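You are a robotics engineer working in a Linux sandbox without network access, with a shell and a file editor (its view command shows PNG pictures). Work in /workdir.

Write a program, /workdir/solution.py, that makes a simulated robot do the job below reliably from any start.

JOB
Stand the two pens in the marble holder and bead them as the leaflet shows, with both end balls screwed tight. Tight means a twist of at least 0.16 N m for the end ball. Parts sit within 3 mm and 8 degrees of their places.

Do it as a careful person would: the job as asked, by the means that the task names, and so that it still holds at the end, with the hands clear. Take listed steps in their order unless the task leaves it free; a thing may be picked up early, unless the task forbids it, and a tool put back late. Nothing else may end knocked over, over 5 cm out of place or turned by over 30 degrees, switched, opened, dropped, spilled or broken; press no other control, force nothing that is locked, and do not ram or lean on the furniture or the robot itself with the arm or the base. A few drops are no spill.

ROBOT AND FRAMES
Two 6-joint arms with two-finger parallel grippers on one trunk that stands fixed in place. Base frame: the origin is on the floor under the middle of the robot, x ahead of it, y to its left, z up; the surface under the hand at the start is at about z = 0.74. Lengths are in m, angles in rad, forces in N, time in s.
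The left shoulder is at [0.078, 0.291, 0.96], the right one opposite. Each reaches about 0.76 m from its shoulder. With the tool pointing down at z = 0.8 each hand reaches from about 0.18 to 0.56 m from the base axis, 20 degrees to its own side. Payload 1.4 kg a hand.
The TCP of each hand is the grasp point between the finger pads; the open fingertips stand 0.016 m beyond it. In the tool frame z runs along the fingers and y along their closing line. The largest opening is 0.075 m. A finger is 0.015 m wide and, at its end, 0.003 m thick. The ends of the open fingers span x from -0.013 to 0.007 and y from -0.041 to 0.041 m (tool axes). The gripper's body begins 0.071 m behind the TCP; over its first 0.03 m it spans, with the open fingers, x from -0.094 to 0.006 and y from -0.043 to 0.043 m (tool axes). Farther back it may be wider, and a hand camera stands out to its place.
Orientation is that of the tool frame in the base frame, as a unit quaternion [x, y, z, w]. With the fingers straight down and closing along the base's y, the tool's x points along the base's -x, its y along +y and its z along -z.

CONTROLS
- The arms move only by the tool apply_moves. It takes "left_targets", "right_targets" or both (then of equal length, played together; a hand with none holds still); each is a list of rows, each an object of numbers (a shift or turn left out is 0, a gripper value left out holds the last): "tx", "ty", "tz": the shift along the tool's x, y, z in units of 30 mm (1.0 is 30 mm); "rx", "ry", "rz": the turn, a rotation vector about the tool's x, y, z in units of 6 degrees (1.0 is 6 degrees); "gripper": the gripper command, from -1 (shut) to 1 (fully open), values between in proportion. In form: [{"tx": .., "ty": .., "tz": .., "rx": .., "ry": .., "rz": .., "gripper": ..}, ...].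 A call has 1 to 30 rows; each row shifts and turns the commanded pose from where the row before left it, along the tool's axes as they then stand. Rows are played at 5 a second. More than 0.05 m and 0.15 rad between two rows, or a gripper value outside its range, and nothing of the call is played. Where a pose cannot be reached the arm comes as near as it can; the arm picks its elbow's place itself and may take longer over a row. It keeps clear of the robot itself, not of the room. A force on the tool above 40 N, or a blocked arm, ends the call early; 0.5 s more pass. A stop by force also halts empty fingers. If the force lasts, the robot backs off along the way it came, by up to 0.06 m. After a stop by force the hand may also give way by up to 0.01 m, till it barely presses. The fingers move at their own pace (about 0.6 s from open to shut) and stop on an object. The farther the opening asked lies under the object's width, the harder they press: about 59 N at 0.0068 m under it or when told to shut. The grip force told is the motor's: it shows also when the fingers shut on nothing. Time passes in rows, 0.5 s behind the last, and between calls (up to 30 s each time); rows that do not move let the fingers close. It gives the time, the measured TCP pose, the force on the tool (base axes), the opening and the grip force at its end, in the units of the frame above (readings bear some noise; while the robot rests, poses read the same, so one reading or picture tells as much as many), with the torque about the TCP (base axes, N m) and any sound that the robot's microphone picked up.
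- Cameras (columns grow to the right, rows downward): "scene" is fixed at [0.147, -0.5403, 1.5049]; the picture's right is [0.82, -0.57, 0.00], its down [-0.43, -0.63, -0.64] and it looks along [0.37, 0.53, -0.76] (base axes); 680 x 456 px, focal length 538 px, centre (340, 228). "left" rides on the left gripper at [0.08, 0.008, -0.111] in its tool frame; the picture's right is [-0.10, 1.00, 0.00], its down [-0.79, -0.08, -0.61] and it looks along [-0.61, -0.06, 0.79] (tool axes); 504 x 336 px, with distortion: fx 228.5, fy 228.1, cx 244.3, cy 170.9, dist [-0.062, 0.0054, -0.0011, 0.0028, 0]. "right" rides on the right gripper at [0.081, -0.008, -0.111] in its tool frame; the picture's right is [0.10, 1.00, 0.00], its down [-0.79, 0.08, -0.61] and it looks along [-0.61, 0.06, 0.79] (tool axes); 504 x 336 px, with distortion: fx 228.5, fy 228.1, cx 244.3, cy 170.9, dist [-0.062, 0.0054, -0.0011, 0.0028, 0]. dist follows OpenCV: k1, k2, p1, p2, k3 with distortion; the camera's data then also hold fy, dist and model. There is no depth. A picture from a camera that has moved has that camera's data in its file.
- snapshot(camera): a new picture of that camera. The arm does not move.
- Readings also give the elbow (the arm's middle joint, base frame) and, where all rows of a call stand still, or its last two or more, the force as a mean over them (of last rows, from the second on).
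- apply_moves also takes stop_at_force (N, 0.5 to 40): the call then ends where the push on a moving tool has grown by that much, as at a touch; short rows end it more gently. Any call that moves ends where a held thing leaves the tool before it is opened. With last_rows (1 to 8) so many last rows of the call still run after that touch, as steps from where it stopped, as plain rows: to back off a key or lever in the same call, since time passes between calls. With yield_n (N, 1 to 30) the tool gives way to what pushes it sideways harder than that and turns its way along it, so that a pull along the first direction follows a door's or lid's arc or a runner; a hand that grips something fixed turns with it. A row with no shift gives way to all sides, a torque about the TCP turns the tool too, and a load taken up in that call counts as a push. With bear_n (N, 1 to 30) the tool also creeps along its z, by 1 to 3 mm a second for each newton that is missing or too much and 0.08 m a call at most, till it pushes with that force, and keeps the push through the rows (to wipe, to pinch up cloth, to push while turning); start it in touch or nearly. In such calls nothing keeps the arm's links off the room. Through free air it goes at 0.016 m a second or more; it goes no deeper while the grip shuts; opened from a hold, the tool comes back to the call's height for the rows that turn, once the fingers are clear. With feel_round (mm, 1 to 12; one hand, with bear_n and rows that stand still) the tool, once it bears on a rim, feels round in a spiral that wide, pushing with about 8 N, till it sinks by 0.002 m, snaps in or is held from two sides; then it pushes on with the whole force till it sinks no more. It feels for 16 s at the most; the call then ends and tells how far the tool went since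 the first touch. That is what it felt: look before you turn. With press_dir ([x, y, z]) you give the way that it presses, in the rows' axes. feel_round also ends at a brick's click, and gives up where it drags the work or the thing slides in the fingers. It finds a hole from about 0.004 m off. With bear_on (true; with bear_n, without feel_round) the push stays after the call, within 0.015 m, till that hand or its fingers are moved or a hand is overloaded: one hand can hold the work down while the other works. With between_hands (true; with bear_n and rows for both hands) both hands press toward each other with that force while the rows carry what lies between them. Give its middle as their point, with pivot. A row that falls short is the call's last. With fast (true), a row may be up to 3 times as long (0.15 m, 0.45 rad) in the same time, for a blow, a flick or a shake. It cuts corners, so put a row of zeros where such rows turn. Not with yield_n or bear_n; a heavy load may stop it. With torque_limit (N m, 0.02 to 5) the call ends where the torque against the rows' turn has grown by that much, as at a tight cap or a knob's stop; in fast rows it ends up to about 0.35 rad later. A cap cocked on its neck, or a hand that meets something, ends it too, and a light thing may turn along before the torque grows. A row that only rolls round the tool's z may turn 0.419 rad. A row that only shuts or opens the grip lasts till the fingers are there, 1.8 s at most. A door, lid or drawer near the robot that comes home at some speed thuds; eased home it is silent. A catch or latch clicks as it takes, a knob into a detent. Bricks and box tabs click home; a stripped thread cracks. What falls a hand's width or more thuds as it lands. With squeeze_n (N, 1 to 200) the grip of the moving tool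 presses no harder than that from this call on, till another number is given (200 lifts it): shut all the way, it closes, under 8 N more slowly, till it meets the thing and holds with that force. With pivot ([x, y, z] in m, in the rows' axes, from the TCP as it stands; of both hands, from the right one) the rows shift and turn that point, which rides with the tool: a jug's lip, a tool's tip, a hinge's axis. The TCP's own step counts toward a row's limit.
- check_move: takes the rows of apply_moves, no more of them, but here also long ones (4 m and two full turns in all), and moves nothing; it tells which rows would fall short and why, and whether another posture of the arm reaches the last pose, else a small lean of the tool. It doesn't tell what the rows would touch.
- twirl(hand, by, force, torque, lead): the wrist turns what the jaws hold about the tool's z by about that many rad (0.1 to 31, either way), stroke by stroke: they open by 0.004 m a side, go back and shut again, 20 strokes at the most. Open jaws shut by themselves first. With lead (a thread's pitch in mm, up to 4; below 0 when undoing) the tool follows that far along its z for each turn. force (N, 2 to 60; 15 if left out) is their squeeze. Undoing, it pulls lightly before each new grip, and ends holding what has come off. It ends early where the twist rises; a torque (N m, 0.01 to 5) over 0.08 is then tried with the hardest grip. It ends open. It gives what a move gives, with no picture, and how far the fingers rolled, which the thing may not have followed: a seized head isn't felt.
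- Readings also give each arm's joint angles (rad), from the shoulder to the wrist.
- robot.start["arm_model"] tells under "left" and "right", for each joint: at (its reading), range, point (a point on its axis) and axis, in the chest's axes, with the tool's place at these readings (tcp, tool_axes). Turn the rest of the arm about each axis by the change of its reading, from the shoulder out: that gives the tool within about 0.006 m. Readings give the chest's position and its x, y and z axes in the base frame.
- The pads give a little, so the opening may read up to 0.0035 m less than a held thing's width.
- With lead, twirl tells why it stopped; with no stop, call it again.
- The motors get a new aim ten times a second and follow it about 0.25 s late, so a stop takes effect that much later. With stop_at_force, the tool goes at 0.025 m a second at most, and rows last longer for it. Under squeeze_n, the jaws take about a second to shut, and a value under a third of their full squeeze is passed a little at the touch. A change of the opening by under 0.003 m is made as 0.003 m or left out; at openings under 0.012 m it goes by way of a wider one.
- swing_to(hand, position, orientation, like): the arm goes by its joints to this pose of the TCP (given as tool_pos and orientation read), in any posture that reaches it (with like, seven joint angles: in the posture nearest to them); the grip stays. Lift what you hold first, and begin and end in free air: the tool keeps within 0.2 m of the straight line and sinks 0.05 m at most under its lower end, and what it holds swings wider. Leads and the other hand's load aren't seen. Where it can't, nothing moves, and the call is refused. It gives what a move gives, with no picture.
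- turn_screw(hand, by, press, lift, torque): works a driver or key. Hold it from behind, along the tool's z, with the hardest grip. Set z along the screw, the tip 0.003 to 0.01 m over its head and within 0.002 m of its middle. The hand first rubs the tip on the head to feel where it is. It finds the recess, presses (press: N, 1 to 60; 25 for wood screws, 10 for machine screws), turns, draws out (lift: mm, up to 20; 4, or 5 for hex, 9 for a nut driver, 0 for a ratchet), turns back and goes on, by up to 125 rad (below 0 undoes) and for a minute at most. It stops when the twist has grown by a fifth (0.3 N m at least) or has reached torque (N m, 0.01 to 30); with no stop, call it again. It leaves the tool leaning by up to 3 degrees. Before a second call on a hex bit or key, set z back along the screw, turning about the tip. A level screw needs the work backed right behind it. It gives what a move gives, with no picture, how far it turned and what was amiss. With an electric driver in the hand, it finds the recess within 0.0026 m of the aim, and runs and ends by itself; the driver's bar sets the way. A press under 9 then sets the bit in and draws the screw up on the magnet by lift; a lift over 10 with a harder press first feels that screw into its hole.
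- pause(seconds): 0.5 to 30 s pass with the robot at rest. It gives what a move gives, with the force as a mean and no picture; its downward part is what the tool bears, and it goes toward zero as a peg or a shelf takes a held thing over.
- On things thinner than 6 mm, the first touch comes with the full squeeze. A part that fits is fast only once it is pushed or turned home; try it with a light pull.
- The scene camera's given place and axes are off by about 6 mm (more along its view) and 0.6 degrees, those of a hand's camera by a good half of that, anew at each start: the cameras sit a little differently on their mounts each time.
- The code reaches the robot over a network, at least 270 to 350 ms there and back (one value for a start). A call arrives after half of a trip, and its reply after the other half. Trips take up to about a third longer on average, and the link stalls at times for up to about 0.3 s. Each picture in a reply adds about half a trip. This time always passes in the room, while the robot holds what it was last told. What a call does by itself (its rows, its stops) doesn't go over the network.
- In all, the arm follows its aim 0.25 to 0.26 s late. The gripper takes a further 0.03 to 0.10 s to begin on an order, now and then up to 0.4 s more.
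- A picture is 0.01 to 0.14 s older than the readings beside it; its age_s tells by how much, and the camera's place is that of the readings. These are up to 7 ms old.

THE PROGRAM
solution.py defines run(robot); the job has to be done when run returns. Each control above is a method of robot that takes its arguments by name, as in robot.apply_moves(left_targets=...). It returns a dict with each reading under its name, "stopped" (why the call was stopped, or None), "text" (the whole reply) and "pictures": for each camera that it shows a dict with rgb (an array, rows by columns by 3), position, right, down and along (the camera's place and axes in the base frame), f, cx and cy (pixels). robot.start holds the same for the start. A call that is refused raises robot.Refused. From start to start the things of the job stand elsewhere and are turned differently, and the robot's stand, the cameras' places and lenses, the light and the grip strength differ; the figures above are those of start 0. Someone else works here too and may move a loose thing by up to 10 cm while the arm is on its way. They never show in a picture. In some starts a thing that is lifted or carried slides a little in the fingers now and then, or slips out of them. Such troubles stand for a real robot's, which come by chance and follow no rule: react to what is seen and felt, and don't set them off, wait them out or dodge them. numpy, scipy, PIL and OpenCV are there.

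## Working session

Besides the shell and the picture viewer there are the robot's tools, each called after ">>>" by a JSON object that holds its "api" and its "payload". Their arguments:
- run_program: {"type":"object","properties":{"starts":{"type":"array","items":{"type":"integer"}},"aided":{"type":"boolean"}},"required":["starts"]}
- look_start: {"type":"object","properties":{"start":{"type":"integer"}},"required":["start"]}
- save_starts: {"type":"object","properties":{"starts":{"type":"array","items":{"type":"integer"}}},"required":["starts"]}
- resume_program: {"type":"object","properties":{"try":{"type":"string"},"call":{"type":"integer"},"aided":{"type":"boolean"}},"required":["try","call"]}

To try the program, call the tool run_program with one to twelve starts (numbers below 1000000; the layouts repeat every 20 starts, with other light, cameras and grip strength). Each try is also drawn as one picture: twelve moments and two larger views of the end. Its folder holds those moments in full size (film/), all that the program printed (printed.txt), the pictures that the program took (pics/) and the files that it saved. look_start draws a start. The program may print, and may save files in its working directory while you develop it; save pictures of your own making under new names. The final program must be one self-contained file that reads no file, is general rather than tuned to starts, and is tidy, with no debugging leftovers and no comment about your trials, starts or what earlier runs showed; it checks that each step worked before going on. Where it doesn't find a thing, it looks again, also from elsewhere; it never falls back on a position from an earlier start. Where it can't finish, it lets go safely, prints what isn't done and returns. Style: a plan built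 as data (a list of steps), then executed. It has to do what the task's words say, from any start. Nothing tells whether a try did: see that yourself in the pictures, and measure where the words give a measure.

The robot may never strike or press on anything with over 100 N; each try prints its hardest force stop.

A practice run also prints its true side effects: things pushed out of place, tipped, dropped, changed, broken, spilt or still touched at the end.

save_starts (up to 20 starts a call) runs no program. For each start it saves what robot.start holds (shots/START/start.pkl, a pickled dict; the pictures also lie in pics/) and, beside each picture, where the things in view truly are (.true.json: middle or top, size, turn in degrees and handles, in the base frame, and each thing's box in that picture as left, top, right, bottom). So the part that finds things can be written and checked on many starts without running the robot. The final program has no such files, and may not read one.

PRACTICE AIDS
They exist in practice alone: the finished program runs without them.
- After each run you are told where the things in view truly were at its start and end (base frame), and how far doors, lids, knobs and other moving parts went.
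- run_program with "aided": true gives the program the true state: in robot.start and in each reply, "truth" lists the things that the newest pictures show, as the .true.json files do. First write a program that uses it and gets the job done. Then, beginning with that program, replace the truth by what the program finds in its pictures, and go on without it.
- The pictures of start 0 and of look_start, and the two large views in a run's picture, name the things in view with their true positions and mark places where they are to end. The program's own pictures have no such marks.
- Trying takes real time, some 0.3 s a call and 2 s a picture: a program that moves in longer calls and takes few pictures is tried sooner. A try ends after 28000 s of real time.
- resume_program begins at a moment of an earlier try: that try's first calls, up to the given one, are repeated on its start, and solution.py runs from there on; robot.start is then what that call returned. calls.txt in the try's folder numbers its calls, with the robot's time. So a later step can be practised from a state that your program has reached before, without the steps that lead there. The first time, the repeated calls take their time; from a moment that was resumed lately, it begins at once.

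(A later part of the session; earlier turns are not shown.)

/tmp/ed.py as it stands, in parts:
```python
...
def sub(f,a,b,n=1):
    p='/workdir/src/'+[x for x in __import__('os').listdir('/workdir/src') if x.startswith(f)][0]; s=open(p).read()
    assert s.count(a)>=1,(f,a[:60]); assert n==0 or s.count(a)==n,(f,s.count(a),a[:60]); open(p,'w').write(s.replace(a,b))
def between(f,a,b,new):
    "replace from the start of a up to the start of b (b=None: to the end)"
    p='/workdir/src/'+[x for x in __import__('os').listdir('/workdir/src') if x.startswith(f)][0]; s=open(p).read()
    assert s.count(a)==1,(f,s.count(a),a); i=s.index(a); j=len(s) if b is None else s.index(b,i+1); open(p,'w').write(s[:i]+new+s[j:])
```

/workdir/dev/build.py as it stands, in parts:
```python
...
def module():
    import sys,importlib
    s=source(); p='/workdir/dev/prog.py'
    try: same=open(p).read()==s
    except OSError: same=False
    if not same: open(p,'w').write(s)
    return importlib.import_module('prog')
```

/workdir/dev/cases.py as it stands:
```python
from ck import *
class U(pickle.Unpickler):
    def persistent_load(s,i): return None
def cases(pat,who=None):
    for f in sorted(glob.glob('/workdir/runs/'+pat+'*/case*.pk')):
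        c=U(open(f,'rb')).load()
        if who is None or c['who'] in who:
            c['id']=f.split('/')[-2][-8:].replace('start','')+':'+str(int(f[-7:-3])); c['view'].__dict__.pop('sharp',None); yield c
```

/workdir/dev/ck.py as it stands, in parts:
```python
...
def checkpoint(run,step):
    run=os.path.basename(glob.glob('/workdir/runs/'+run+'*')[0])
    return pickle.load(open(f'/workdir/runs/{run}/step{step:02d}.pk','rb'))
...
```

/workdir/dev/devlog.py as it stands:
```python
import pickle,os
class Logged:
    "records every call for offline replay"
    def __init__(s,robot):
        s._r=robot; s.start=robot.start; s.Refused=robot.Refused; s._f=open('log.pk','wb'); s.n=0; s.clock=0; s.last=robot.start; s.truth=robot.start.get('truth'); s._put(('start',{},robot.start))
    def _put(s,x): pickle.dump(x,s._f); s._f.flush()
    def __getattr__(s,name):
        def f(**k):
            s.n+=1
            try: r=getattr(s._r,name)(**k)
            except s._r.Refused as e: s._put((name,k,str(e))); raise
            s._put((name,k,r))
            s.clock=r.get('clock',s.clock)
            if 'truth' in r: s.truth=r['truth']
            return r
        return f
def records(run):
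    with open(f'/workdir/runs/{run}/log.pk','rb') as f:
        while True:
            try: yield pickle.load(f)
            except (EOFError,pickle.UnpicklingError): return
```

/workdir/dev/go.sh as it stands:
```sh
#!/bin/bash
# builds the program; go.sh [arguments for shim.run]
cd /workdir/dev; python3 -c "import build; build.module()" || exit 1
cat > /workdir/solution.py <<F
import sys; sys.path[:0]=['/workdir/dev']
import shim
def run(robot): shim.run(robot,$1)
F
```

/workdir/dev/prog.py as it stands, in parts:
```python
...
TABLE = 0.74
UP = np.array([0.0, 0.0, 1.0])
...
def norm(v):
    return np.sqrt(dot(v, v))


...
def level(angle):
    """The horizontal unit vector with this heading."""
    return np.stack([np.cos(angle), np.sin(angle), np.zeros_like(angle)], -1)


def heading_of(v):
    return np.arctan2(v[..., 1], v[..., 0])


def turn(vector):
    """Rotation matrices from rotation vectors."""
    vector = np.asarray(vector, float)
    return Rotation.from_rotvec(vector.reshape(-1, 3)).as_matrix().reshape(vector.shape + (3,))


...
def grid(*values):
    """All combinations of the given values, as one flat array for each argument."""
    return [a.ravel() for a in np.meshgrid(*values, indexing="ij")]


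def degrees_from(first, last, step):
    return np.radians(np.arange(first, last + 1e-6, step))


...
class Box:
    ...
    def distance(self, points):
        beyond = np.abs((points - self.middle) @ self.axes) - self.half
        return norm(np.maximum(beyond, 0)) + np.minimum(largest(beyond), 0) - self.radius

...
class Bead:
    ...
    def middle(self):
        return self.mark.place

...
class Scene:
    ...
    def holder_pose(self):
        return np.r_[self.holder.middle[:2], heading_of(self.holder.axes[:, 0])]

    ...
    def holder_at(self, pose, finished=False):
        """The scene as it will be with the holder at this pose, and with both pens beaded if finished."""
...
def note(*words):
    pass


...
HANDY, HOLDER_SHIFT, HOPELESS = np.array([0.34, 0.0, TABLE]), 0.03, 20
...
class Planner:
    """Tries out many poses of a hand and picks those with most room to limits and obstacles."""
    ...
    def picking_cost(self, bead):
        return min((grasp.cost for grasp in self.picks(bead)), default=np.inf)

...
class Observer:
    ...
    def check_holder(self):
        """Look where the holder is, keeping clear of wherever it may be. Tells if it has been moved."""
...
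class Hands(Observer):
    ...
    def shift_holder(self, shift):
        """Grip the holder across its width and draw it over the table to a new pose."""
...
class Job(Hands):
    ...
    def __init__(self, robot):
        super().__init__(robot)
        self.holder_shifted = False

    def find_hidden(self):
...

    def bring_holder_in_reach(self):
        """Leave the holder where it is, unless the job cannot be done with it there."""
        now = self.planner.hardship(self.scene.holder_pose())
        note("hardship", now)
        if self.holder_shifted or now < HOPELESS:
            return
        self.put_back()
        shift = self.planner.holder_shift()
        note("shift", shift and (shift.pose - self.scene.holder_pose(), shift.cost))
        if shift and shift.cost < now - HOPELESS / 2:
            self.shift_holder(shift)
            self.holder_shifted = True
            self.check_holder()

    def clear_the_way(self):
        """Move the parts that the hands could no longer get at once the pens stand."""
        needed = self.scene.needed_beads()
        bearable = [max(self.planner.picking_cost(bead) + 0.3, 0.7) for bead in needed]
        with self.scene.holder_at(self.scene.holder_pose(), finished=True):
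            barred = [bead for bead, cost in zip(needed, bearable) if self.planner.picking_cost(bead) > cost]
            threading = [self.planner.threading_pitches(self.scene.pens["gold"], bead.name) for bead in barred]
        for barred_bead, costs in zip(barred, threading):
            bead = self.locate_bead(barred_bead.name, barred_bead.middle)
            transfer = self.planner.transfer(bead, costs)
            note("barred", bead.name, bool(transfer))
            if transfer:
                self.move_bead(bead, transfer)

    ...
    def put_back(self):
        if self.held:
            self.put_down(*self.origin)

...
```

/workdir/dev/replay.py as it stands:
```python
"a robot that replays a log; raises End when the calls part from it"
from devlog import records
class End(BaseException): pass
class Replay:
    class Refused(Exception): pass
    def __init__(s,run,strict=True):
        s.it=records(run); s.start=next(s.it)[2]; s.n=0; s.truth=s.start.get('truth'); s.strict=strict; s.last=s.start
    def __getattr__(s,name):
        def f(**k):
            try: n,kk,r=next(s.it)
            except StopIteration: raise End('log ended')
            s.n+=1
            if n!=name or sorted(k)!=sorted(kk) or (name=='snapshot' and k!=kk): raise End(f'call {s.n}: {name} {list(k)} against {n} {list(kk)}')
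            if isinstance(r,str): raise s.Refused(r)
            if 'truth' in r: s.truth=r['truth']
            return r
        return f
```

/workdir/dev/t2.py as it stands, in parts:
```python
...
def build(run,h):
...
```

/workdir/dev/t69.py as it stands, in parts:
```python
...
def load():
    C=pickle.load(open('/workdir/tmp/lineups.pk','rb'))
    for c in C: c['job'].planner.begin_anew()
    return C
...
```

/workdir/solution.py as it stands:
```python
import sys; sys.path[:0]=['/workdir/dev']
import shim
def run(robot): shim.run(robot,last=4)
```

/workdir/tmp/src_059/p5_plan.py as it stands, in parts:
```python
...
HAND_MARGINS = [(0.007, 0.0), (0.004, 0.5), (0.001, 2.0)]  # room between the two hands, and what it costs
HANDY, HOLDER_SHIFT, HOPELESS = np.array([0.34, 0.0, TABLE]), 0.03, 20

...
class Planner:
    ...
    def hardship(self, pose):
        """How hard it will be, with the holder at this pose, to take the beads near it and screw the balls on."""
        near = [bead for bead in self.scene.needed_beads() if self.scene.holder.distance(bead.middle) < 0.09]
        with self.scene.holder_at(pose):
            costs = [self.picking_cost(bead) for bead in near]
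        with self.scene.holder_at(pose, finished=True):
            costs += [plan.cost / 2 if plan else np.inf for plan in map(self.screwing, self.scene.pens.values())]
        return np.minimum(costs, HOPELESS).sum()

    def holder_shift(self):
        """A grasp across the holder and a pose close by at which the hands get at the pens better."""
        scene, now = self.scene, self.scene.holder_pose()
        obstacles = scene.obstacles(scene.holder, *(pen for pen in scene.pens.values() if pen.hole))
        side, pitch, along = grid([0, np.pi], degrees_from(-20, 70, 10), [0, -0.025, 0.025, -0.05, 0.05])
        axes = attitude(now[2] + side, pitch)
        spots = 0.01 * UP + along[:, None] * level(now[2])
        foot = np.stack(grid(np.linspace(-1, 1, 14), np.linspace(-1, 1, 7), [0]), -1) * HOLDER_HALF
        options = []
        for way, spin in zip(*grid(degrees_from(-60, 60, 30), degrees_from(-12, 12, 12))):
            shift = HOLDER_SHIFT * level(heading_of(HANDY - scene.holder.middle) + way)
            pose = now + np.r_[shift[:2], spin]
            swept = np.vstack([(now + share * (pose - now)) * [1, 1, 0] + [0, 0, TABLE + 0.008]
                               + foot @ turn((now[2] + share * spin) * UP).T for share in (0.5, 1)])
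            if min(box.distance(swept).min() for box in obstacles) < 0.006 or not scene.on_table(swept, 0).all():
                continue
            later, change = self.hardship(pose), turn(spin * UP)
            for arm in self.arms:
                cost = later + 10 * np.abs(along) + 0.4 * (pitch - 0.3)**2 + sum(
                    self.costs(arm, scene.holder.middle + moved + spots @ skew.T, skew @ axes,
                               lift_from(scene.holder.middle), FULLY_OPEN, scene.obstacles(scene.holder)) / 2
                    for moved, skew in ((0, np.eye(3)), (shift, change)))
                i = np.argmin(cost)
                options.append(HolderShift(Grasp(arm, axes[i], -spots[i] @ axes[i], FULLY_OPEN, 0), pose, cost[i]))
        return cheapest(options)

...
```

```bash
cd /workdir; cp tmp/solution_059.py solution.py; for s in 436 496 516 536; do echo == $s; sed -n '/STEP check_holder/,$p' runs/060_start$s/notes.txt | grep -v "^[0-9]* [0-9]* \(stopped\|CHECK\)" | cut -c1-150; done; for f in runs/05[0-8]_start*/notes.txt; do grep -H "shift \|barred" $f | cut -c1-150; done | tail -30
```

```text
== 436
44 77 STEP check_holder
46 111 track [0.8 1.1 4.1] 0.458
46 111 STEP find_hidden
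54 135 beads [('end ball', [1.3, 2.8, 7.8])]
68 172 beads [('end ball', [2.2, 3.8, 12.9])]
73 187 examined end ball [0.645 0.04 0.75] [0 0 1] 0.0286 2
73 187 STEP bring_holder_in_reach
73 187 hardship 24.3
73 187 shift (array([-0.02974451, -0.00390694,  0.20943951]), np.float64(3.690956471053308))
78 211 track [1.2 1.2 -3.2] 0.297
80 214 track [-2.3 1.4 29.3] 0.0881
94 251 track [3.5 2.6 40.1] 0.449
94 251 STEP clear_the_way
96 261 PRINT Both pens stand beaded in the holder, with their end balls tight.
96 261 END cpu 50
== 496
44 77 STEP check_holder
47 112 track [0.9 0.2 -3.9] 0.452
47 112 STEP find_hidden
54 128 beads [('end ball', [1.0, 1.6, 11.5])]
64 157 examined end ball [0.646 0.035 0.747] [-0.023 -0.362 -0.932] -0.0188 4
64 157 STEP bring_holder_in_reach
64 157 hardship 24.3
64 157 shift (array([-0.02976149, -0.00377542,  0.20943951]), np.float64(3.7732957394877893))
69 180 track [-1.4 5.9 10] 0.262
71 183 track [-4.5 4.2 0.2] 0.044
84 219 track [6.1 2.8 15.8] 0.435
84 219 STEP clear_the_way
86 229 PRINT Both pens stand beaded in the holder, with their end balls tight.
86 229 END cpu 49
== 516
44 74 STEP check_holder
46 108 track [-0 1.1 0.4] 0.388
54 129 holder [0.6 0 -1.6] 0.396 0.233 0.215 0.18 0.396
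54 129 STEP find_hidden
62 151 beads [('end ball', [0.3, 0.8, 9.3])]
72 179 examined end ball [0.646 0.037 0.75] [0 0 1] 0.0131 4
72 179 STEP bring_holder_in_reach
72 179 hardship 24.1
72 179 shift (array([-0.0297816 , -0.00361338,  0.20943951]), np.float64(3.491773380703266))
76 194 track [-1 2.5 -16.8] 0.261
78 197 track [-2.6 2.3 63.5] 0.0574
91 232 track [1.6 5.6 45.9] 0.414
91 232 STEP clear_the_way
93 242 PRINT Both pens stand beaded in the holder, with their end balls tight.
93 242 END cpu 49
== 536
44 78 STEP check_holder
46 112 track [0.5 0.6 -2.5] 0.435
46 112 STEP find_hidden
53 128 beads [('end ball', [1.0, 2.5, 20.0])]
63 158 examined end ball [0.646 0.036 0.747] [0.157 -0.328 -0.932] -0.00321 4
63 158 STEP bring_holder_in_reach
63 158 hardship 24.1
63 158 shift (array([-0.02975607, -0.0038179 ,  0.20943951]), np.float64(3.717481102640708))
68 181 track [0.3 4 -14.3] 0.288
70 184 track [-2.8 -4.2 24.1] 0.077
85 222 track [6.1 -0.1 0.8] 0.376
93 245 holder [0.6 0 -1.3] 0.473 0.217 0.22 0.256 0.458
93 245 STEP clear_the_way
95 257 PRINT Both pens stand beaded in the holder, with their end balls tight.
95 257 END cpu 49
runs/051_start205/notes.txt:47 101 shift (array([-2.99999999e-02,  2.32541896e-06,  2.09439510e-01]), np.float64(2.0170846106382108))
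runs/051_start216/notes.txt:67 158 shift (array([-0.02976051, -0.00378316,  0.20943951]), np.float64(3.4828759817295665))
runs/051_start218/notes.txt:52 124 barred end ball True
runs/055_start105/notes.txt:47 103 shift (array([-0.02591577,  0.01511201,  0.20943951]), np.float64(2.036231998855926))
runs/055_start165/notes.txt:47 107 shift (array([-2.99996026e-02, -1.54423334e-04,  2.09439510e-01]), np.float64(2.079589327646194))
runs/055_start236/notes.txt:58 132 shift (array([-0.02974475, -0.0039051 ,  0.20943951]), np.float64(3.714626296366))
```

```bash
cd /workdir; sed -n 1,140p src/p4_scene.py | grep -v "^$" | sed -n 30,140p; grep -n "def obstacles" -A22 src/p4_scene.py; grep -n "def holder_at" -B1 -A22 src/p4_scene.py;  grep -n "def find_furnishing" -A45 src/p4_scene.py
```

```text
    "yellow hexagon": Kind(HEXAGON, (0.07, -0.59, 0.01), 1),
    "brown barrel": Kind([(8, 5.4), (4, 7.1), (0, 7.6)], (0.34, -0.29, -0.26), 1),
    "orange hexagon": Kind(HEXAGON, (0.40, -0.39, -0.07), 1),
    "end ball": Kind(BALL, (0.19, -0.47, -0.17), 2, mirrored=False, tilts=(1.27, 2.8)),
    "red hexagon": Kind(HEXAGON, (1.08, 0.19, -0.26), 1),
    "blue round": Kind(ROUND, (-0.34, 0.51, -0.17), 1),
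    "black disc": Kind(DISC, (0.0, 0.10, -0.35), 1),
}
SPARES = ("red hexagon", "blue round", "black disc")
WHITE, GREY = ((-0.12, 0.16, 0.10), (0.09, 0.10, 0.10)), ((-0.12, 0.24, -0.10), (0.09, 0.12, 0.12))
STEEL, MARBLE_LIGHTNESS = np.array([-0.5, 0.87, 0.0]), 0.1
PEN_TONES = {"gold": ((0.15, -0.55, -0.12), (0.14, 0.18, 0.25)),
             "purple": ((0.22, 0.52, -0.13), (0.2, 0.2, 0.25))}
HOLDER_HALF, HOLDER_TOP, HOLE_OFFSET, HOLE_RADIUS = (0.065, 0.03, 0.028), 0.796, 0.035, 0.006
BOARD_HALF, BOARD_TOP, PEG_SHOULDER, PEG_TOP = (0.115, 0.052, 0.005), 0.75, 0.755, 0.762
PEGS = np.stack(grid([-0.09, -0.03, 0.03, 0.09], [-0.028, 0.028], [0.0]), -1)
LEAFLET_HALF, LEAFLET_LEAN = (0.002, 0.21, 0.15), np.radians(26.5)
REST_HEIGHT, KIT_HEIGHT, KIT_BEGINS = 0.015, 0.07, -0.3
OVERLAP = 0.013
# Along a pen, from its middle towards the rod's end.
PEN_TIP, CONE_END, COLLAR, ROD_END = -0.081, -0.067, 0.009, 0.081
BALL_LOOSE, BALL_TIGHT, THREAD_TURNS = 0.0865, 0.0835, 6.0
BARREL_RADIUS, ROD_RADIUS = 0.0055, 0.0015
ON_REST, ON_TABLE, STANDING = 0.758, TABLE + BARREL_RADIUS, 0.827
HOLE_DEPTH = HOLDER_TOP - STANDING - PEN_TIP
@dataclass(eq=False)
class Bead:
    """A loose bead or end ball. Its axis runs through the hole; a ball's points away from the collar."""
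    name: str
    mark: Mark
    axis: np.ndarray = field(default_factory=UP.copy)
    @property
    def kind(self):
        return KINDS[self.name]
    @property
    def middle(self):
        return self.mark.place
    def boxes(self):
        return [Box(self.middle, (0, 0, 0), radius=self.kind.width / 2)]
@dataclass(eq=False)
class Pen:
    """A pen. Its axis points to the rod's end; once it stands, it has a hole and takes beads."""
    name: str
    middle: np.ndarray
    axis: np.ndarray
    hole: int = None
    beads: list = field(default_factory=list)
    turns: float = 0.0
    def at(self, along):
        return self.middle + along * self.axis
    def stack_top(self):
        return COLLAR + sum(KINDS[name].height for name in self.beads if name != "end ball")
    def seats(self):
        """How far along the pen the middle of each of its beads lies."""
        kinds = [KINDS[name] for name in self.beads]
        middles = COLLAR + np.cumsum([kind.height for kind in kinds]) - [kind.foot for kind in kinds]
        ball = np.interp(self.turns, [0, THREAD_TURNS], [BALL_LOOSE, BALL_TIGHT])
        return [ball if name == "end ball" else middle for name, middle in zip(self.beads, middles)]
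    def lowering(self, name):
        """How far past the rod's end a bead's foot is brought before it is let go."""
        return 0.005 if name == "end ball" else min(0.028, ROD_END - self.stack_top() - 0.003)
    def boxes(self):
        parts = [(PEN_TIP + 0.005, COLLAR - 0.003, BARREL_RADIUS), (COLLAR, ROD_END, 0.003)]
        parts += [(COLLAR + 0.008, self.stack_top() - 0.006, 0.0105)] * bool(self.beads)
        parts += [(ROD_END, ROD_END + 0.006, 0.009)] * ("end ball" in self.beads)
        return [Box(self.at((low + high) / 2), (0, 0, abs(high - low) / 2), frame_along(self.axis), radius)
                for low, high, radius in parts]
    def stations(self):
        """Where along the pen its outline can be seen, with the radius there."""
        first = HOLDER_TOP - STANDING if self.hole else PEN_TIP
        along = np.arange(first + 0.002, (COLLAR if "end ball" in self.beads else ROD_END) - 0.001, 0.002)
        along = along[(along < COLLAR - 0.001) | (along > self.stack_top() + 0.002)]
        radius = np.interp(along, [PEN_TIP, CONE_END, COLLAR, COLLAR + 0.0001],
                           [0.001, BARREL_RADIUS, BARREL_RADIUS, ROD_RADIUS])
        return (np.r_[along, np.add.outer(self.seats(), [-0.001, 0, 0.001]).ravel()],
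                np.r_[radius, np.repeat([KINDS[name].profile[:, 1].max() for name in self.beads], 3)])
def pen_outline(stations, middles, axes, eye):
    """Points and normals of a pen's outline, for one or many poses."""
    along, radius = (np.tile(values, 2)[:, None] for values in stations)
    side = unit(np.cross(axes, eye - middles))[..., None, :] * np.repeat([1, -1], len(along) // 2)[:, None]
    return middles[..., None, :] + along * axes[..., None, :] + radius * side, side
def rectangle_outline(half_x, half_y, height):
    points = [[x, y, height] for y in (half_y, -half_y) for x in np.linspace(-0.9, 0.9, 14) * half_x]
    points += [[x, y, height] for x in (half_x, -half_x) for y in np.linspace(-0.8, 0.8, 7) * half_y]
    return np.array(points), np.repeat([[0, 1, 0], [0, -1, 0], [1, 0, 0], [-1, 0, 0]], [14, 14, 7, 7], 0)
209:    def obstacles(self, *but):
210-        things = [thing for thing in self.beads + list(self.pens.values()) if thing not in but]
211-        pegs = [Box(board.middle + board.axes @ peg, (0, 0, PEG_TOP - board.middle[2] - 0.003), radius=0.003)
212-                for board in self.boards for peg in PEGS]
213-        return ([box for box in (self.holder, self.leaflet) if box and box not in but] + self.boards + pegs
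214-                + self.kit + [box for thing in things for box in thing.boxes()])
215-
216-    @contextmanager
217-    def without(self, thing):
218-        """The scene as it will be once a bead or a pen has been picked up."""
219-        beads, self.beads = self.beads, [bead for bead in self.beads if bead is not thing]
220-        pens, self.pens = self.pens, {name: pen for name, pen in self.pens.items() if pen is not thing}
221-        try:
222-            yield
223-        finally:
224-            self.beads, self.pens = beads, pens
225-
226-    @contextmanager
227-    def holder_at(self, pose, finished=False):
228-        """The scene as it will be with the holder at this pose, and with both pens beaded if finished."""
229-        holder, pens = self.holder, self.pens
230-        self.pens = {name: replace(pen) for name, pen in pens.items()}
231-        for name, hole in zip(PEN_TONES, (1, -1)) if finished else ():
226-    @contextmanager
227:    def holder_at(self, pose, finished=False):
228-        """The scene as it will be with the holder at this pose, and with both pens beaded if finished."""
229-        holder, pens = self.holder, self.pens
230-        self.pens = {name: replace(pen) for name, pen in pens.items()}
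231-        for name, hole in zip(PEN_TONES, (1, -1)) if finished else ():
232-            self.pens[name] = Pen(name, UP, UP, hole, ["pink round"] * 4 + ["end ball"])
233-        self.set_holder(pose)
234-        try:
235-            yield
236-        finally:
237-            self.holder, self.pens = holder, pens
238-
239-    def needed_beads(self):
240-        return [bead for bead in self.beads if bead.name not in SPARES]
241-
242-    def drop_doubles(self, bead):
243-        """Forget the beads that would overlap this one."""
244-        for other in list(self.beads):
245-            if other is not bead and norm(other.middle - bead.middle) < OVERLAP:
246-                note("double", other.name, "of", bead.name)
247-                self.beads.remove(other)
248-                other.mark.sightings.clear()
249-
292:    def find_furnishing(self, views):
293-        """The leaflet, the boards, the table's edge and other kit: what is only to be avoided."""
294-        points = area_grid(BOARD_TOP)
295-        tones = tone_map(views, points, self.screens())
296-        template = [(1, 0.012, 0, 0.012, 0.21), (-1, -0.012, 0, 0.012, 0.21),
297-                    (-0.3, 0.01, 0.235, 0.01, 0.015), (-0.3, 0.01, -0.235, 0.01, 0.015)]
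298-        foot, yaw, score = matches(likeness(tones, *WHITE), points, template, degrees_from(-45, 45, 1.5))[0]
299-        if score > 0.25:
300-            pose = fit_outline(views, LEAFLET_OUTLINE, np.r_[foot[:2] + 0.01 * level(yaw)[:2], yaw],
301-                               [0.002, 0.004, 0.01], self.screens(), 3)[0]
302-            axes = turn(pose[2] * UP) @ turn([0, LEAFLET_LEAN, 0])
303-            self.leaflet = Box(np.r_[pose[:2], TABLE] + axes @ (LEAFLET_HALF * np.array([1, 0, 1])),
304-                               LEAFLET_HALF, axes)
305-        self.find_boards(views, tones, points)
306-        wood = (norm(tones[..., :2]) < 0.08) & (tones[..., 2] > -0.2) & tones.any(-1)
307-        self.table = box_round(np.vstack(patches(smoothed(wood, cv2.MORPH_OPEN, 7), points, 0.006)), 0.1)
308-        coloured = (norm(tones[..., :2]) > 0.16) & (norm(tones[..., :2] - GREY[0][:2]) > 0.2)
309-        coloured &= self.on_table(points, 0.01) & (self.leaflet_gap(points) > 0.03)
310-        for board in self.boards:
311-            coloured &= board.distance(points) > 0.002
312-        coloured = smoothed(smoothed(coloured, cv2.MORPH_OPEN, 3), cv2.MORPH_CLOSE, 5)
313-        self.kit = [box_round(patch, KIT_HEIGHT) for patch in patches(coloured, points, 0.0015)
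314-                    if patch[:, 1].min() < KIT_BEGINS]
315-        self.kit += [box_round(patch, REST_HEIGHT) for patch in patches(
316-            smoothed(coloured, cv2.MORPH_OPEN, 13), points, 0.0015) if patch[:, 1].min() > KIT_BEGINS]
317-
318-    def find_boards(self, views, tones, points):
319-        self.boards = []
320-        for place, yaw, score in matches(likeness(tones, *GREY), points, frame_template(*BOARD_HALF[:2], 0.005),
321-                                         degrees_from(-90, 88, 2), 6):
322-            if score > 0.2 and len(self.boards) < 2 and all(b.distance(place) > 0.05 for b in self.boards):
323-                pose = fit_outline(views, BOARD_OUTLINE, np.r_[place[:2], yaw], [0.002, 0.002, 0.02],
324-                                   self.screens(), 3)[0]
325-                self.boards.append(Box(np.r_[pose[:2], BOARD_TOP - BOARD_HALF[2]], BOARD_HALF, turn(pose[2] * UP)))
326-
327-    def on_table(self, points, margin):
328-        return self.table.distance(points) < -margin
329-
330-    def leaflet_gap(self, points):
331-        """How far in front of the leaflet, or beside it, the points lie."""
332-        if not self.leaflet:
333-            return np.inf
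334-        local = (points - self.leaflet.middle) @ self.leaflet.axes
335-        return np.maximum(-local[..., 0], np.abs(local[..., 1]) - LEAFLET_HALF[1])
336-
337-    def find_pen(self, name, views, area=WORK_AREA, known=None):
```

```bash
cd /workdir/dev; cat ck.py | head -20; cat > t121.py <<'E'
from ck import *
from multiprocessing import Pool
prog.note=lambda *w:None
def one(s):
    job,_=pickle.load(open(f'/workdir/runs/060_start{s}/step03.pk','rb')); sc,pl=job.scene,job.planner
    now=sc.holder_pose(); ball=min((b for b in sc.beads if b.name=='end ball'),key=lambda b:norm(b.middle-sc.holder.middle))
    out=[f'{s} holder {now.round(3)} ball {ball.middle.round(3)} {ball.axis.round(1)}']
    for way in (-60,-30,0,30,60):
        row=[]
        for spin in (-12,0,12):
            sh=np.r_[(0.03*level(heading_of(HANDY-sc.holder.middle)+np.radians(way)))[:2],np.radians(spin)]; c=[]
            for k in (0.7,1,1.35):
                with sc.holder_at(now+k*sh): a=pl.picking_cost(ball)
                with sc.holder_at(now+k*sh,True): b=pl.picking_cost(ball)
                c.append('%.1f/%.1f'%(a,b))
            row.append(' '.join(c))
        out.append(f'{way:4d} {(sh[:2]*1e3).round()} '+' | '.join(row))
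    return '\n'.join(out)
with Pool(4) as p: print('\n'.join(p.map(one,[436,496,516,536])))
E
time python3 t121.py
```

```text
from sv import *
import prog
from shim import fmt
prog.note=lambda *w:w[0] is None or print('  ',*map(fmt,w))
def checkpoint(run,step):
    run=os.path.basename(glob.glob('/workdir/runs/'+run+'*')[0])
    return pickle.load(open(f'/workdir/runs/{run}/step{step:02d}.pk','rb'))
from replay import Replay,End
def replaying(run,step):
    "the job at a checkpoint, with a robot that replays the log from there"
    run=os.path.basename(glob.glob('/workdir/runs/'+run+'*')[0]); job,n=checkpoint(run,step)
    first=int(open(f'/workdir/runs/{run}/notes.txt').readline().split()[0]); r=Replay(run)
    for _ in range(n-first): next(r.it)
    r.n=n; job.motion.robot=r
    return job,r
def do(job,step):
    _,action,a,_=PLAN[step]
    try: action(job,*a)
    except End as e: print('END',e)
    except Trouble as e: print('TROUBLE',e)
436 holder [ 0.58  0.03 -1.59] ball [0.65 0.04 0.75] [0. 0. 1.]
 -60 [-18.  24.] 1.6/inf 0.9/inf 1.4/1.5 | inf/inf 1.5/inf 1.1/inf | inf/inf inf/inf inf/inf
 -30 [-28.  11.] 0.9/inf 1.3/inf 0.2/0.5 | 1.1/inf 0.6/0.9 0.1/0.2 | 1.9/inf 0.3/0.3 0.1/0.2
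   0 [-30.  -4.] 0.9/inf 0.6/inf 0.2/0.4 | 1.0/inf 0.4/0.6 0.1/0.1 | 1.1/1.1 0.2/0.2 0.1/0.1
  30 [-24. -18.] 1.7/inf 1.2/inf 0.9/inf | 1.7/inf 1.1/inf 0.2/0.2 | 1.9/inf 0.2/0.2 0.1/0.1
  60 [-11. -28.] inf/inf inf/inf inf/inf | inf/inf inf/inf inf/inf | inf/inf inf/inf 0.2/0.2
496 holder [ 0.58  0.03 -1.6 ] ball [0.65 0.04 0.75] [-0.  -0.4 -0.9]
 -60 [-18.  24.] inf/inf 0.9/inf 1.3/inf | inf/inf 1.4/inf 1.2/inf | inf/inf inf/inf inf/inf
 -30 [-28.  12.] 1.4/inf 1.0/inf 0.4/0.9 | 1.4/inf 1.1/1.3 0.3/0.5 | 2.0/inf 0.5/0.5 0.3/0.4
   0 [-30.  -4.] 1.4/inf 0.9/inf 0.6/0.8 | 1.2/inf 0.6/0.7 0.3/0.3 | 1.7/inf 0.4/0.4 0.3/0.3
  30 [-24. -18.] inf/inf 1.5/inf 0.9/inf | 1.8/inf 1.1/inf 0.4/0.5 | inf/inf 0.5/0.5 0.3/0.3
  60 [-12. -28.] inf/inf inf/inf inf/inf | inf/inf inf/inf inf/inf | inf/inf inf/inf 0.5/0.5
516 holder [ 0.58  0.03 -1.59] ball [0.65 0.04 0.75] [0. 0. 1.]
 -60 [-18.  24.] 1.7/inf 0.9/inf 1.3/inf | inf/inf 1.5/inf 1.2/inf | inf/inf inf/inf inf/inf
 -30 [-28.  12.] 1.0/inf 1.2/inf 0.2/0.5 | 1.2/inf 0.8/1.1 0.1/0.2 | inf/inf 0.4/0.4 0.1/0.2
   0 [-30.  -4.] 1.0/inf 0.7/inf 0.2/0.6 | 1.1/inf 0.4/0.6 0.1/0.1 | 1.3/inf 0.2/0.2 0.1/0.1
  30 [-24. -18.] inf/inf 1.5/inf 0.9/inf | 1.7/inf 1.0/inf 0.2/0.2 | inf/inf 0.2/0.2 0.1/0.1
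  60 [-12. -28.] inf/inf inf/inf inf/inf | inf/inf inf/inf inf/inf | inf/inf inf/inf 0.2/0.2
536 holder [ 0.58  0.03 -1.6 ] ball [0.65 0.04 0.75] [ 0.2 -0.3 -0.9]
 -60 [-18.  24.] inf/inf 0.9/inf 1.4/inf | inf/inf 1.4/inf 1.1/inf | inf/inf inf/inf inf/inf
 -30 [-28.  12.] 1.4/inf 1.1/inf 0.4/0.8 | 1.3/inf 0.9/1.0 0.2/0.5 | 1.9/inf 0.5/0.5 0.3/0.3
   0 [-30.  -4.] 1.4/inf 0.9/inf 0.5/0.7 | 1.2/inf 0.6/0.6 0.2/0.3 | 1.5/1.5 0.3/0.3 0.2/0.2
  30 [-24. -18.] inf/inf 1.5/inf 0.9/inf | 1.8/inf 1.1/inf 0.4/0.4 | 1.9/inf 0.4/0.4 0.2/0.2
  60 [-12. -28.] inf/inf inf/inf inf/inf | inf/inf inf/inf inf/inf | inf/inf inf/inf 0.5/0.5
real	0m23.390s
user	0m41.260s
sys	0m3.169s
```

```bash
cd /workdir/dev; python3 - <<'E'
from ed import *
sub('p5','HANDY, HOLDER_SHIFT, HOPELESS = np.array([0.34, 0.0, TABLE]), 0.03, 20','''HOLDER_SHIFTS = [(0.03, np.radians(12)), (0.04, np.radians(16))]  # how far it may leave its place: at first, at most
HANDY, HOPELESS = np.array([0.34, 0.0, TABLE]), 20''',1)
sub('p5','''        with self.scene.holder_at(pose, finished=True):
            costs += [plan.cost''','''        with self.scene.holder_at(pose, finished=True):
            costs += [min(self.picking_cost(bead), 2) for bead in near]
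            costs += [plan.cost''',1)
sub('p5','''    def holder_shift(self):
        """A grasp across the holder and a pose close by at which the hands get at the pens better."""''','''    def holder_shift(self, home, distance, angle):
        """A grasp across the holder, and the pose this far from its home at which the job is least hard."""''',1)
between('p5','        for way, spin in zip(*grid(degrees_from(-60, 60, 30)','            if min(box.distance(swept)','''        for way, twist in zip(*grid(degrees_from(-60, 60, 30), [-angle, 0, angle])):
            shift = (home - now) * [1, 1, 0] + distance * level(heading_of(HANDY - home) + way)
            spin = (home[2] + twist - now[2] + np.pi / 2) % np.pi - np.pi / 2
            pose = now + np.r_[shift[:2], spin]
            swept = np.vstack([(now + share * (pose - now)) * [1, 1, 0] + [0, 0, TABLE + 0.008]
                               + foot @ turn((now[2] + share * spin) * UP).T for share in (0.33, 0.67, 1)])
''')
sub('p8','        self.holder_shifted = False\n','        self.holder_home, self.shifts_made = None, 0\n',1)
between('p8','        now = self.planner.hardship(self.scene.holder_pose())','    def clear_the_way','''        for limits in HOLDER_SHIFTS[min(self.shifts_made, 1):]:
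            now = self.planner.hardship(self.scene.holder_pose())
            note("hardship", now)
            if now < HOPELESS or self.shifts_made == 3:
                return
            self.put_back()
            if not self.shifts_made:
                self.holder_home = self.scene.holder_pose()
            shift = self.planner.holder_shift(self.holder_home, *limits)
            note("shift", shift and (shift.pose - self.scene.holder_pose(), shift.cost))
            if shift and shift.cost < now - HOPELESS / 2:
                self.shift_holder(shift)
                self.shifts_made += 1
                self.check_holder()

''')
E
sed -n '/def holder_shift/,/return cheapest/p' ../src/p5_plan.py; python3 -c "import build; build.module()"; cat > t122.py <<'E'
from ck import *
from multiprocessing import Pool
import time
prog.note=lambda *w:None
def one(a):
    run,step=a
    job,_=checkpoint(run,step); sc,pl=job.scene,job.planner; home=sc.holder_pose(); out=[]
    def show(tag,lim):
        t=time.process_time(); h=pl.hardship(sc.holder_pose()); s=pl.holder_shift(home,*lim)
        out.append(f'{run} {tag} hardship {h:.1f} -> '+(f'{((s.pose-home)*[1e3,1e3,57.3]).round()} {s.cost:.2f} {s.grasp.arm.name} pitch {np.degrees(np.arccos(-s.grasp.axes[2,2])):.0f} spot {s.grasp.spot.round(3)}' if s else 'None')+f' cpu {time.process_time()-t:.0f}')
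    show('first',HOLDER_SHIFTS[0])
    if '6' in run[-1]:
        with sc.holder_at(home+[-.017,-.014,-.07]): show('second',HOLDER_SHIFTS[1])
        with sc.holder_at(home+[-.021,-.016,-.07],True): show('second, pens',HOLDER_SHIFTS[1])
    return '\n'.join(out)
with Pool(4) as p: print('\n'.join(p.map(one,[(f'060_start{s}',3) for s in (436,496,516,536)]+[('055_start105',3),('055_start165',3)])))
E
time python3 t122.py
```

```text
    def holder_shift(self, home, distance, angle):
        """A grasp across the holder, and the pose this far from its home at which the job is least hard."""
        scene, now = self.scene, self.scene.holder_pose()
        obstacles = scene.obstacles(scene.holder, *(pen for pen in scene.pens.values() if pen.hole))
        side, pitch, along = grid([0, np.pi], degrees_from(-20, 70, 10), [0, -0.025, 0.025, -0.05, 0.05])
        axes = attitude(now[2] + side, pitch)
        spots = 0.01 * UP + along[:, None] * level(now[2])
        foot = np.stack(grid(np.linspace(-1, 1, 14), np.linspace(-1, 1, 7), [0]), -1) * HOLDER_HALF
        options = []
        for way, twist in zip(*grid(degrees_from(-60, 60, 30), [-angle, 0, angle])):
            shift = (home - now) * [1, 1, 0] + distance * level(heading_of(HANDY - home) + way)
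            spin = (home[2] + twist - now[2] + np.pi / 2) % np.pi - np.pi / 2
            pose = now + np.r_[shift[:2], spin]
            swept = np.vstack([(now + share * (pose - now)) * [1, 1, 0] + [0, 0, TABLE + 0.008]
                               + foot @ turn((now[2] + share * spin) * UP).T for share in (0.33, 0.67, 1)])
            if min(box.distance(swept).min() for box in obstacles) < 0.006 or not scene.on_table(swept, 0).all():
                continue
            later, change = self.hardship(pose), turn(spin * UP)
            for arm in self.arms:
                cost = later + 10 * np.abs(along) + 0.4 * (pitch - 0.3)**2 + sum(
                    self.costs(arm, scene.holder.middle + moved + spots @ skew.T, skew @ axes,
                               lift_from(scene.holder.middle), FULLY_OPEN, scene.obstacles(scene.holder)) / 2
                    for moved, skew in ((0, np.eye(3)), (shift, change)))
                i = np.argmin(cost)
                options.append(HolderShift(Grasp(arm, axes[i], -spots[i] @ axes[i], FULLY_OPEN, 0), pose, cost[i]))
        return cheapest(options)
060_start436 first hardship 26.4 -> [-30.  -4.  12.] 3.95 left pitch 60 spot [0.01 0.   0.01] cpu 17
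060_start436 second hardship 7.5 -> [-40.  -5.   0.] 3.52 right pitch 50 spot [0.01 0.   0.01] cpu 19
060_start436 second, pens hardship 25.7 -> None cpu 21
060_start496 first hardship 26.3 -> [-30.  -4.  12.] 4.25 left pitch 60 spot [0.01 0.   0.01] cpu 15
060_start496 second hardship 25.7 -> [-40.  -5.   0.] 3.79 right pitch 50 spot [0.01 0.   0.01] cpu 17
060_start496 second, pens hardship 25.5 -> None cpu 20
060_start516 first hardship 26.1 -> [-30.  -4.  12.] 3.71 left pitch 60 spot [0.01 0.   0.01] cpu 16
060_start516 second hardship 7.3 -> [-40.  -5.   0.] 3.27 right pitch 50 spot [0.01 0.   0.01] cpu 17
060_start516 second, pens hardship 25.5 -> None cpu 19
060_start536 first hardship 26.2 -> [-30.  -4.  12.] 4.15 left pitch 60 spot [0.01 0.   0.01] cpu 15
060_start536 second hardship 7.4 -> [-40.  -5.   0.] 3.67 right pitch 50 spot [0.01 0.   0.01] cpu 18
060_start536 second, pens hardship 25.5 -> None cpu 20
055_start105 first hardship 20.9 -> [-26.  15.  12.] 2.04 right pitch 20 spot [0.   0.   0.01] cpu 9
055_start165 first hardship 20.9 -> [-30.  -0.  12.] 2.08 right pitch 20 spot [0.   0.   0.01] cpu 9
real	2m0.289s
user	3m38.005s
sys	0m16.572s
```

```bash
cd /workdir/dev; python3 - <<'E'
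from ed import *
sub('p8','        self.holder_home, self.shifts_made = None, 0\n','        self.holder_home = None\n',1)
between('p8','    def bring_holder_in_reach(self):','    def clear_the_way','''    def bring_holder_in_reach(self):
        """Leave the holder alone unless the job cannot be done with it there. Shift it on if it falls short."""
        bearable = HOPELESS
        for limits in HOLDER_SHIFTS:
            pose = self.scene.holder_pose()
            now, home = self.planner.hardship(pose), pose if self.holder_home is None else self.holder_home
            note("hardship", now)
            if now < bearable:
                return
            self.put_back()
            shift = self.planner.holder_shift(home, *limits)
            note("shift", shift and (shift.pose - pose, shift.cost))
            if shift and shift.cost < 0.7 * now:
                self.holder_home, bearable = home, shift.cost + 1.5
                self.shift_holder(shift)
                self.check_holder()

''')
E
grep -n "def fit_axis" -A42 ../src/p4_scene.py; grep -h "examined end ball" ../runs/05[1-8]*/notes.txt | awk '{print $(NF-2),$(NF-1),$NF}' | sort -k2 -g | head -20; grep -H "examined end ball" ../runs/05*_start?{16,36,56,76,96}/notes.txt 2>/dev/null | cut -c1-140
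```

```text
430:    def fit_axis(self, bead, views):
431-        """Fit a lying bead's axis to close pictures. Gives middle, axis and the lead of 'upright'."""
432-        kind, floor = bead.kind, self.floor_at(bead.middle)
433-        screens = self.screens() + self.boards
434-
435-        def pose_of(poses):
436-            axes = np.sin(poses[..., 2:3]) * level(poses[..., 3]) + np.cos(poses[..., 2:3]) * UP
437-            return np.concatenate([poses[..., :2], floor + kind.rest_height(axes)[..., None]], -1), axes
438-
439-        def score(poses):
440-            middles, axes = pose_of(poses)
441-            total = 0
442-            for view in views:
443-                toward = unit(view.eye - bead.middle)
444-                points, normals = solid_outline(kind.profile, axes, toward, 24)
445-                seen = view.shows(bead.middle + solid_outline(kind.profile, UP, toward, 24)[0], screens)
446-                total += edge_score(view, middles[:, None] + points, normals, 1.2, seen)
447-                if kind.mirrored and seen.mean() > 0.6:
448-                    total += 0.25 * hole_score(view, middles, axes, kind)
449-            return total / len(views)
450-
451-        shifts = np.stack(grid(*[np.arange(-0.004, 0.0045, 0.001)] * 2), -1) + bead.middle[:2]
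452-        fits = []
453-        for low, high in ((0, 0), kind.tilts):
454-            tilts, ways = grid(np.arange(low, high + 0.01, 0.25), degrees_from(0, 350, 12) * bool(high))
455-            starts = np.unique(np.c_[tilts, ways], axis=0)
456-            starts = np.c_[np.repeat(shifts, len(starts), 0), np.tile(starts, (len(shifts), 1))]
457-            starts[:, :2] += (kind.foot - kind.height / 2) * pose_of(starts)[1][:, :2]
458-            scores = np.concatenate([score(part) for part in np.array_split(starts, len(starts) // 500 + 1)])
459-            fits.append(climb(lambda poses: score(poses) - (poses[:, 2] < low) - (poses[:, 2] > high),
460-                              starts[np.argmax(scores)], [0.0005, 0.0005, 0.12, 0.1], 3, 1))
461-        lead = fits[0][1] - fits[1][1]
462-        return *pose_of(fits[int(lead < 0)][0]), lead
463-
464-    def outline_in_sight(self, view, bead, least=0.7):
465-        """A lying bead's outline and which of its points a picture shows, or None if it shows too few."""
466-        toward, distance = unit(view.eye - bead.middle), norm(view.eye - bead.middle)
467-        if toward[2] < 0.1 or distance > 0.55 or not view.shows(bead.middle):
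468-            return None
469-        outline = solid_outline(bead.kind.profile, bead.axis, toward)
470-        screens = self.screens() + [other.boxes()[0] for other in self.beads
471-                                    if OVERLAP < norm(other.middle - bead.middle) < 0.06
472-                                    and norm(view.eye - other.middle) < distance]
0.021] -0.147 4
0.021] -0.126 4
-0.039] -0.123 4
0.021] -0.122 4
0.021] -0.121 4
0.021] -0.116 4
-0.21] -0.115 4
0.18] -0.115 4
-0.012] -0.113 4
0.021] -0.113 4
0.021] -0.111 4
0.021] -0.11 4
0.212] -0.101 4
0.021] -0.0905 4
-0.302] -0.0881 4
-0.302] -0.0851 4
-0.302] -0.0795 4
-0.109] -0.0794 4
0.021] -0.0794 4
-0.302] -0.071 4
../runs/051_start216/notes.txt:67 158 examined end ball [0.65 0.038 0.75] [0 0 1] 0.0335 2
../runs/051_start216/notes.txt:592 990 examined end ball [0.649 0.039 0.75] [0 0 1] 0.0272 2
../runs/051_start216/notes.txt:856 1535 examined end ball [0.443 0.335 0.751] [0 0 1] 0.0561 2
../runs/055_start236/notes.txt:58 132 examined end ball [0.647 0.036 0.75] [0 0 1] 0.0332 2
```

```bash
cd /workdir/runs; grep -H "examined" 04[4-9]*/notes.txt 05*/notes.txt 060*/notes.txt 2>/dev/null | awk '{l=$(NF-1); if (l>-0.068 && l<0.02) print}' | sed 's/\/notes.txt:/ /; s/_start/ /' | sort -k6,7 | cut -c1-120; grep -h "examined end ball" 04[4-9]*/notes.txt 05*/notes.txt | wc -l
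```

```text
051 201 1015 2044 examined end ball [0.302 -0.222 0.747] [0.673 0.675 -0.302] -0.0646 4
053 201 546 955 examined end ball [0.342 0.001 0.747] [-0.231 0.28 -0.932] -0.0191 4
058 246 1207 2051 examined end ball [0.35 0.248 0.75] [0 0 1] 0.00787 4
060 496 64 157 examined end ball [0.646 0.035 0.747] [-0.023 -0.362 -0.932] -0.0188 4
060 516 72 179 examined end ball [0.646 0.037 0.75] [0 0 1] 0.0131 4
060 536 63 158 examined end ball [0.646 0.036 0.747] [0.157 -0.328 -0.932] -0.00321 4
046 122 793 1593 examined orange hexagon [0.278 0.05 0.749] [0.845 0.376 0.381] -0.0414 4
046 122 805 1622 examined orange hexagon [0.278 0.049 0.749] [0.917 0.321 0.236] -0.0452 4
046 122 818 1655 examined orange hexagon [0.275 0.05 0.747] [0 0 1] 0.000709 4
135
```

```bash
cd /workdir/runs; grep -n "examined end ball\|picked end\|PRINT\|STEP.*ball\|fetch" 053_start201/notes.txt | tail -14 | cut -c1-130; grep -H "examined end ball" 0[345]*/notes.txt | awk '{z=$(NF-2); sub(/]/,"",z); if (z<-0.5) print}' | cut -c1-130; ls 053_start201/case054*; cd ../dev; python3 - <<'E'
from cases import *
from devlog import records
first=int(open('/workdir/runs/053_start201/notes.txt').readline().split()[0])
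for i,(n,k,r) in enumerate(records('053_start201')):
    if 540<=i+first<=546 and n=='snapshot': print(i+first,[t for t in r.get('truth',[]) if 'ball' in str(t)[:60]])
E
```

```text
2:507 0 STEP thread gold end ball 5
3:519 899 examined end ball [0.374 -0.057 0.747] [0.124 -0.969 0.212] -0.101 4
4:519 899 fetch None 1.44
5:530 918 picked end ball right [3 -0 10] 13.4
7:546 955 examined end ball [0.342 0.001 0.747] [-0.231 0.28 -0.932] -0.0191 4
8:546 955 fetch None 12.2
9:560 987 picked end ball right [0.9 -0 13.4] 13.7
10:576 1022 examined end ball [0.321 -0.226 0.748] [-0.454 0.873 0.18] -0.115 4
11:576 1022 fetch None 0.521
12:590 1049 picked end ball left [1.5 0 12.7] 13.4
14:606 1092 examined end ball [0.343 -0.001 0.751] [0 0 1] 0.0285 3
15:606 1092 fetch 0.000963 None
16:620 1114 picked end ball left [0.2 -0 8.4] 13.4
38:648 1158 PRINT Both pens stand beaded in the holder, with their end balls tight.
047_start141/notes.txt:613 1019 examined end ball [0.373 -0.054 0.748] [-0.104 0.987 -0.127] -0.0891 4
051_start201/notes.txt:850 1661 examined end ball [0.343 0.035 0.747] [0.843 0.536 -0.039] -0.123 4
051_start201/notes.txt:921 1824 examined end ball [0.338 0.025 0.747] [-0.781 -0.547 -0.302] -0.0881 4
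051_start201/notes.txt:986 1975 examined end ball [0.297 0.016 0.747] [-0.751 0.587 -0.302] -0.071 4
051_start201/notes.txt:1015 2044 examined end ball [0.302 -0.222 0.747] [0.673 0.675 -0.302] -0.0646 4
051_start201/notes.txt:1044 2114 examined end ball [0.279 -0.018 0.747] [0.638 0.708 -0.302] -0.0795 4
051_start201/notes.txt:1073 2184 examined end ball [0.341 0.02 0.747] [0.909 0.402 -0.109] -0.0794 4
051_start201/notes.txt:1106 2265 examined end ball [0.321 0.02 0.748] [0.733 0.609 -0.302] -0.0851 4
051_start218/notes.txt:833 1567 examined end ball [0.478 0.202 0.748] [0.031 0.977 -0.21] -0.115 4
051_start218/notes.txt:891 1697 examined end ball [0.381 -0.297 0.747] [0.999 0.04 -0.012] -0.113 4
541 [{'name': 'end ball', 'centre': [0.265, 0.329, 0.749], 'size': [0.015, 0.015, 0.018], 'yaw': 145.0, 'tilt': 0, 'foot_top_z': [0.74, 0.758]}, {'name': 'end ball', 'centre': [0.349, -0.003, 0.749], 'size': [0.015, 0.015, 0.018], 'yaw': 173.0, 'tilt': 180, 'foot_top_z': [0.74, 0.758]}]
543 [{'name': 'end ball', 'centre': [0.265, 0.329, 0.749], 'size': [0.015, 0.015, 0.018], 'yaw': 145.0, 'tilt': 0, 'foot_top_z': [0.74, 0.758]}, {'name': 'end ball', 'centre': [0.349, -0.003, 0.749], 'size': [0.015, 0.015, 0.018], 'yaw': 173.0, 'tilt': 180, 'foot_top_z': [0.74, 0.758]}]
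546 [{'name': 'end ball', 'centre': [0.265, 0.329, 0.749], 'size': [0.015, 0.015, 0.018], 'yaw': 145.0, 'tilt': 0, 'foot_top_z': [0.74, 0.758]}, {'name': 'end ball', 'centre': [0.349, -0.003, 0.749], 'size': [0.015, 0.015, 0.018], 'yaw': 173.0, 'tilt': 180, 'foot_top_z': [0.74, 0.758]}]ls: cannot access '053_start201/case054*': No such file or directory
```

```bash
cd /workdir/dev; ./go.sh "last=4"; grep CHECKPOINT ../runs/060_start496/notes.txt; cat > ../solution.py <<'E'
import sys; sys.path[:0]=['/workdir/dev']
import shim, prog, numpy as np
old=prog.Planner.holder_shift; n=[0]
def poor(s,home,*a):
    r=old(s,home,*a); n[0]+=1
    if n[0]==1: r.pose=home+[-.022,-.017,-.06]
    return r
prog.Planner.holder_shift=poor
def run(robot): shim.run(robot,resume=('060_start496',3),last=4)
E
```

```text
0 0 CHECKPOINT 0 cpu 0
44 77 CHECKPOINT 1 cpu 31
47 112 CHECKPOINT 2 cpu 32
64 157 CHECKPOINT 3 cpu 34
84 219 CHECKPOINT 4 cpu 44
```

>>> {"api": "resume_program", "payload": {"try": "060_start496", "call": 64, "aided": true}}

```text
start 496: the program ran to its end; ended at 165 s after 2 calls; force stops 0; side effects: none; picture: runs/061_start496/film.png
truly, at the start (base frame, m): marble pen holder middle [0.572, 0.026, 0.768], turned -92.0 degrees; beadable pen middle [0.393, 0.059, 0.758], turned -179.0 degrees; round bead middle [0.346, -0.01, 0.748], turned -81.0 degrees; disc bead middle [0.489, 0.273, 0.759], turned -91.0 degrees; melon bead middle [0.624, 0.127, 0.748], turned -147.0 degrees; disc bead middle [0.445, -0.091, 0.759], turned -94.0 degrees; round bead middle [0.527, 0.282, 0.758], turned 160.0 degrees; beadable pen middle [0.447, 0.059, 0.758], turned 1.0 degrees; round bead middle [0.332, 0.18, 0.748], turned -27.0 degrees;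 hexagon bead middle [0.378, -0.052, 0.748], turned -80.0 degrees; barrel bead middle [0.478, 0.159, 0.748], turned 45.0 degrees; hexagon bead middle [0.445, -0.233, 0.748], turned -169.0 degrees; end ball middle [0.436, 0.329, 0.749], turned 74.0 degrees; end ball middle [0.636, 0.032, 0.749], turned -165.0 degrees; letter tile middle [0.382, -0.44, 0.769], turned -90.0 degrees; letter tile middle [0.428, -0.44, 0.769], turned -90.0 degrees
truly, at the end (base frame, m): marble pen holder middle [0.572, 0.026, 0.768], turned -92.0 degrees; beadable pen middle [0.393, 0.059, 0.758], turned -179.0 degrees; round bead middle [0.346, -0.01, 0.748], turned -81.0 degrees; disc bead middle [0.489, 0.273, 0.759], turned -91.0 degrees; melon bead middle [0.624, 0.127, 0.748], turned -147.0 degrees; disc bead middle [0.445, -0.091, 0.759], turned -94.0 degrees; round bead middle [0.527, 0.282, 0.758], turned 160.0 degrees; beadable pen middle [0.447, 0.059, 0.758], turned 1.0 degrees; round bead middle [0.332, 0.18, 0.748], turned -27.0 degrees; hexagon bead middle [0.378, -0.052, 0.748], turned -80.0 degrees; barrel bead middle [0.478, 0.159, 0.748], turned 45.0 degrees; hexagon bead middle [0.445, -0.233, 0.748], turned -169.0 degrees; end ball middle [0.436, 0.329, 0.749], turned 74.0 degrees; end ball middle [0.636, 0.032, 0.749], turned -165.0 degrees; letter tile middle [0.382, -0.44, 0.769], turned -90.0 degrees; letter tile middle [0.428, -0.44, 0.769], turned -90.0 degrees
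Not done: have the holder within reach; move parts that the pens would bar.
ing_holder_in_reach
    now, home = self.planner.hardship(pose), pose if self.holder_home is None else self.holder_home
                                                     ^^^^^^^^^^^^^^^^
AttributeError: 'Job' object has no attribute 'holder_home'
```

```bash
cd /workdir; sed -i 's/^prog.Planner.holder_shift=poor/prog.Planner.holder_shift=poor; prog.Job.holder_home=None/' solution.py
```

```text
(no output)
```

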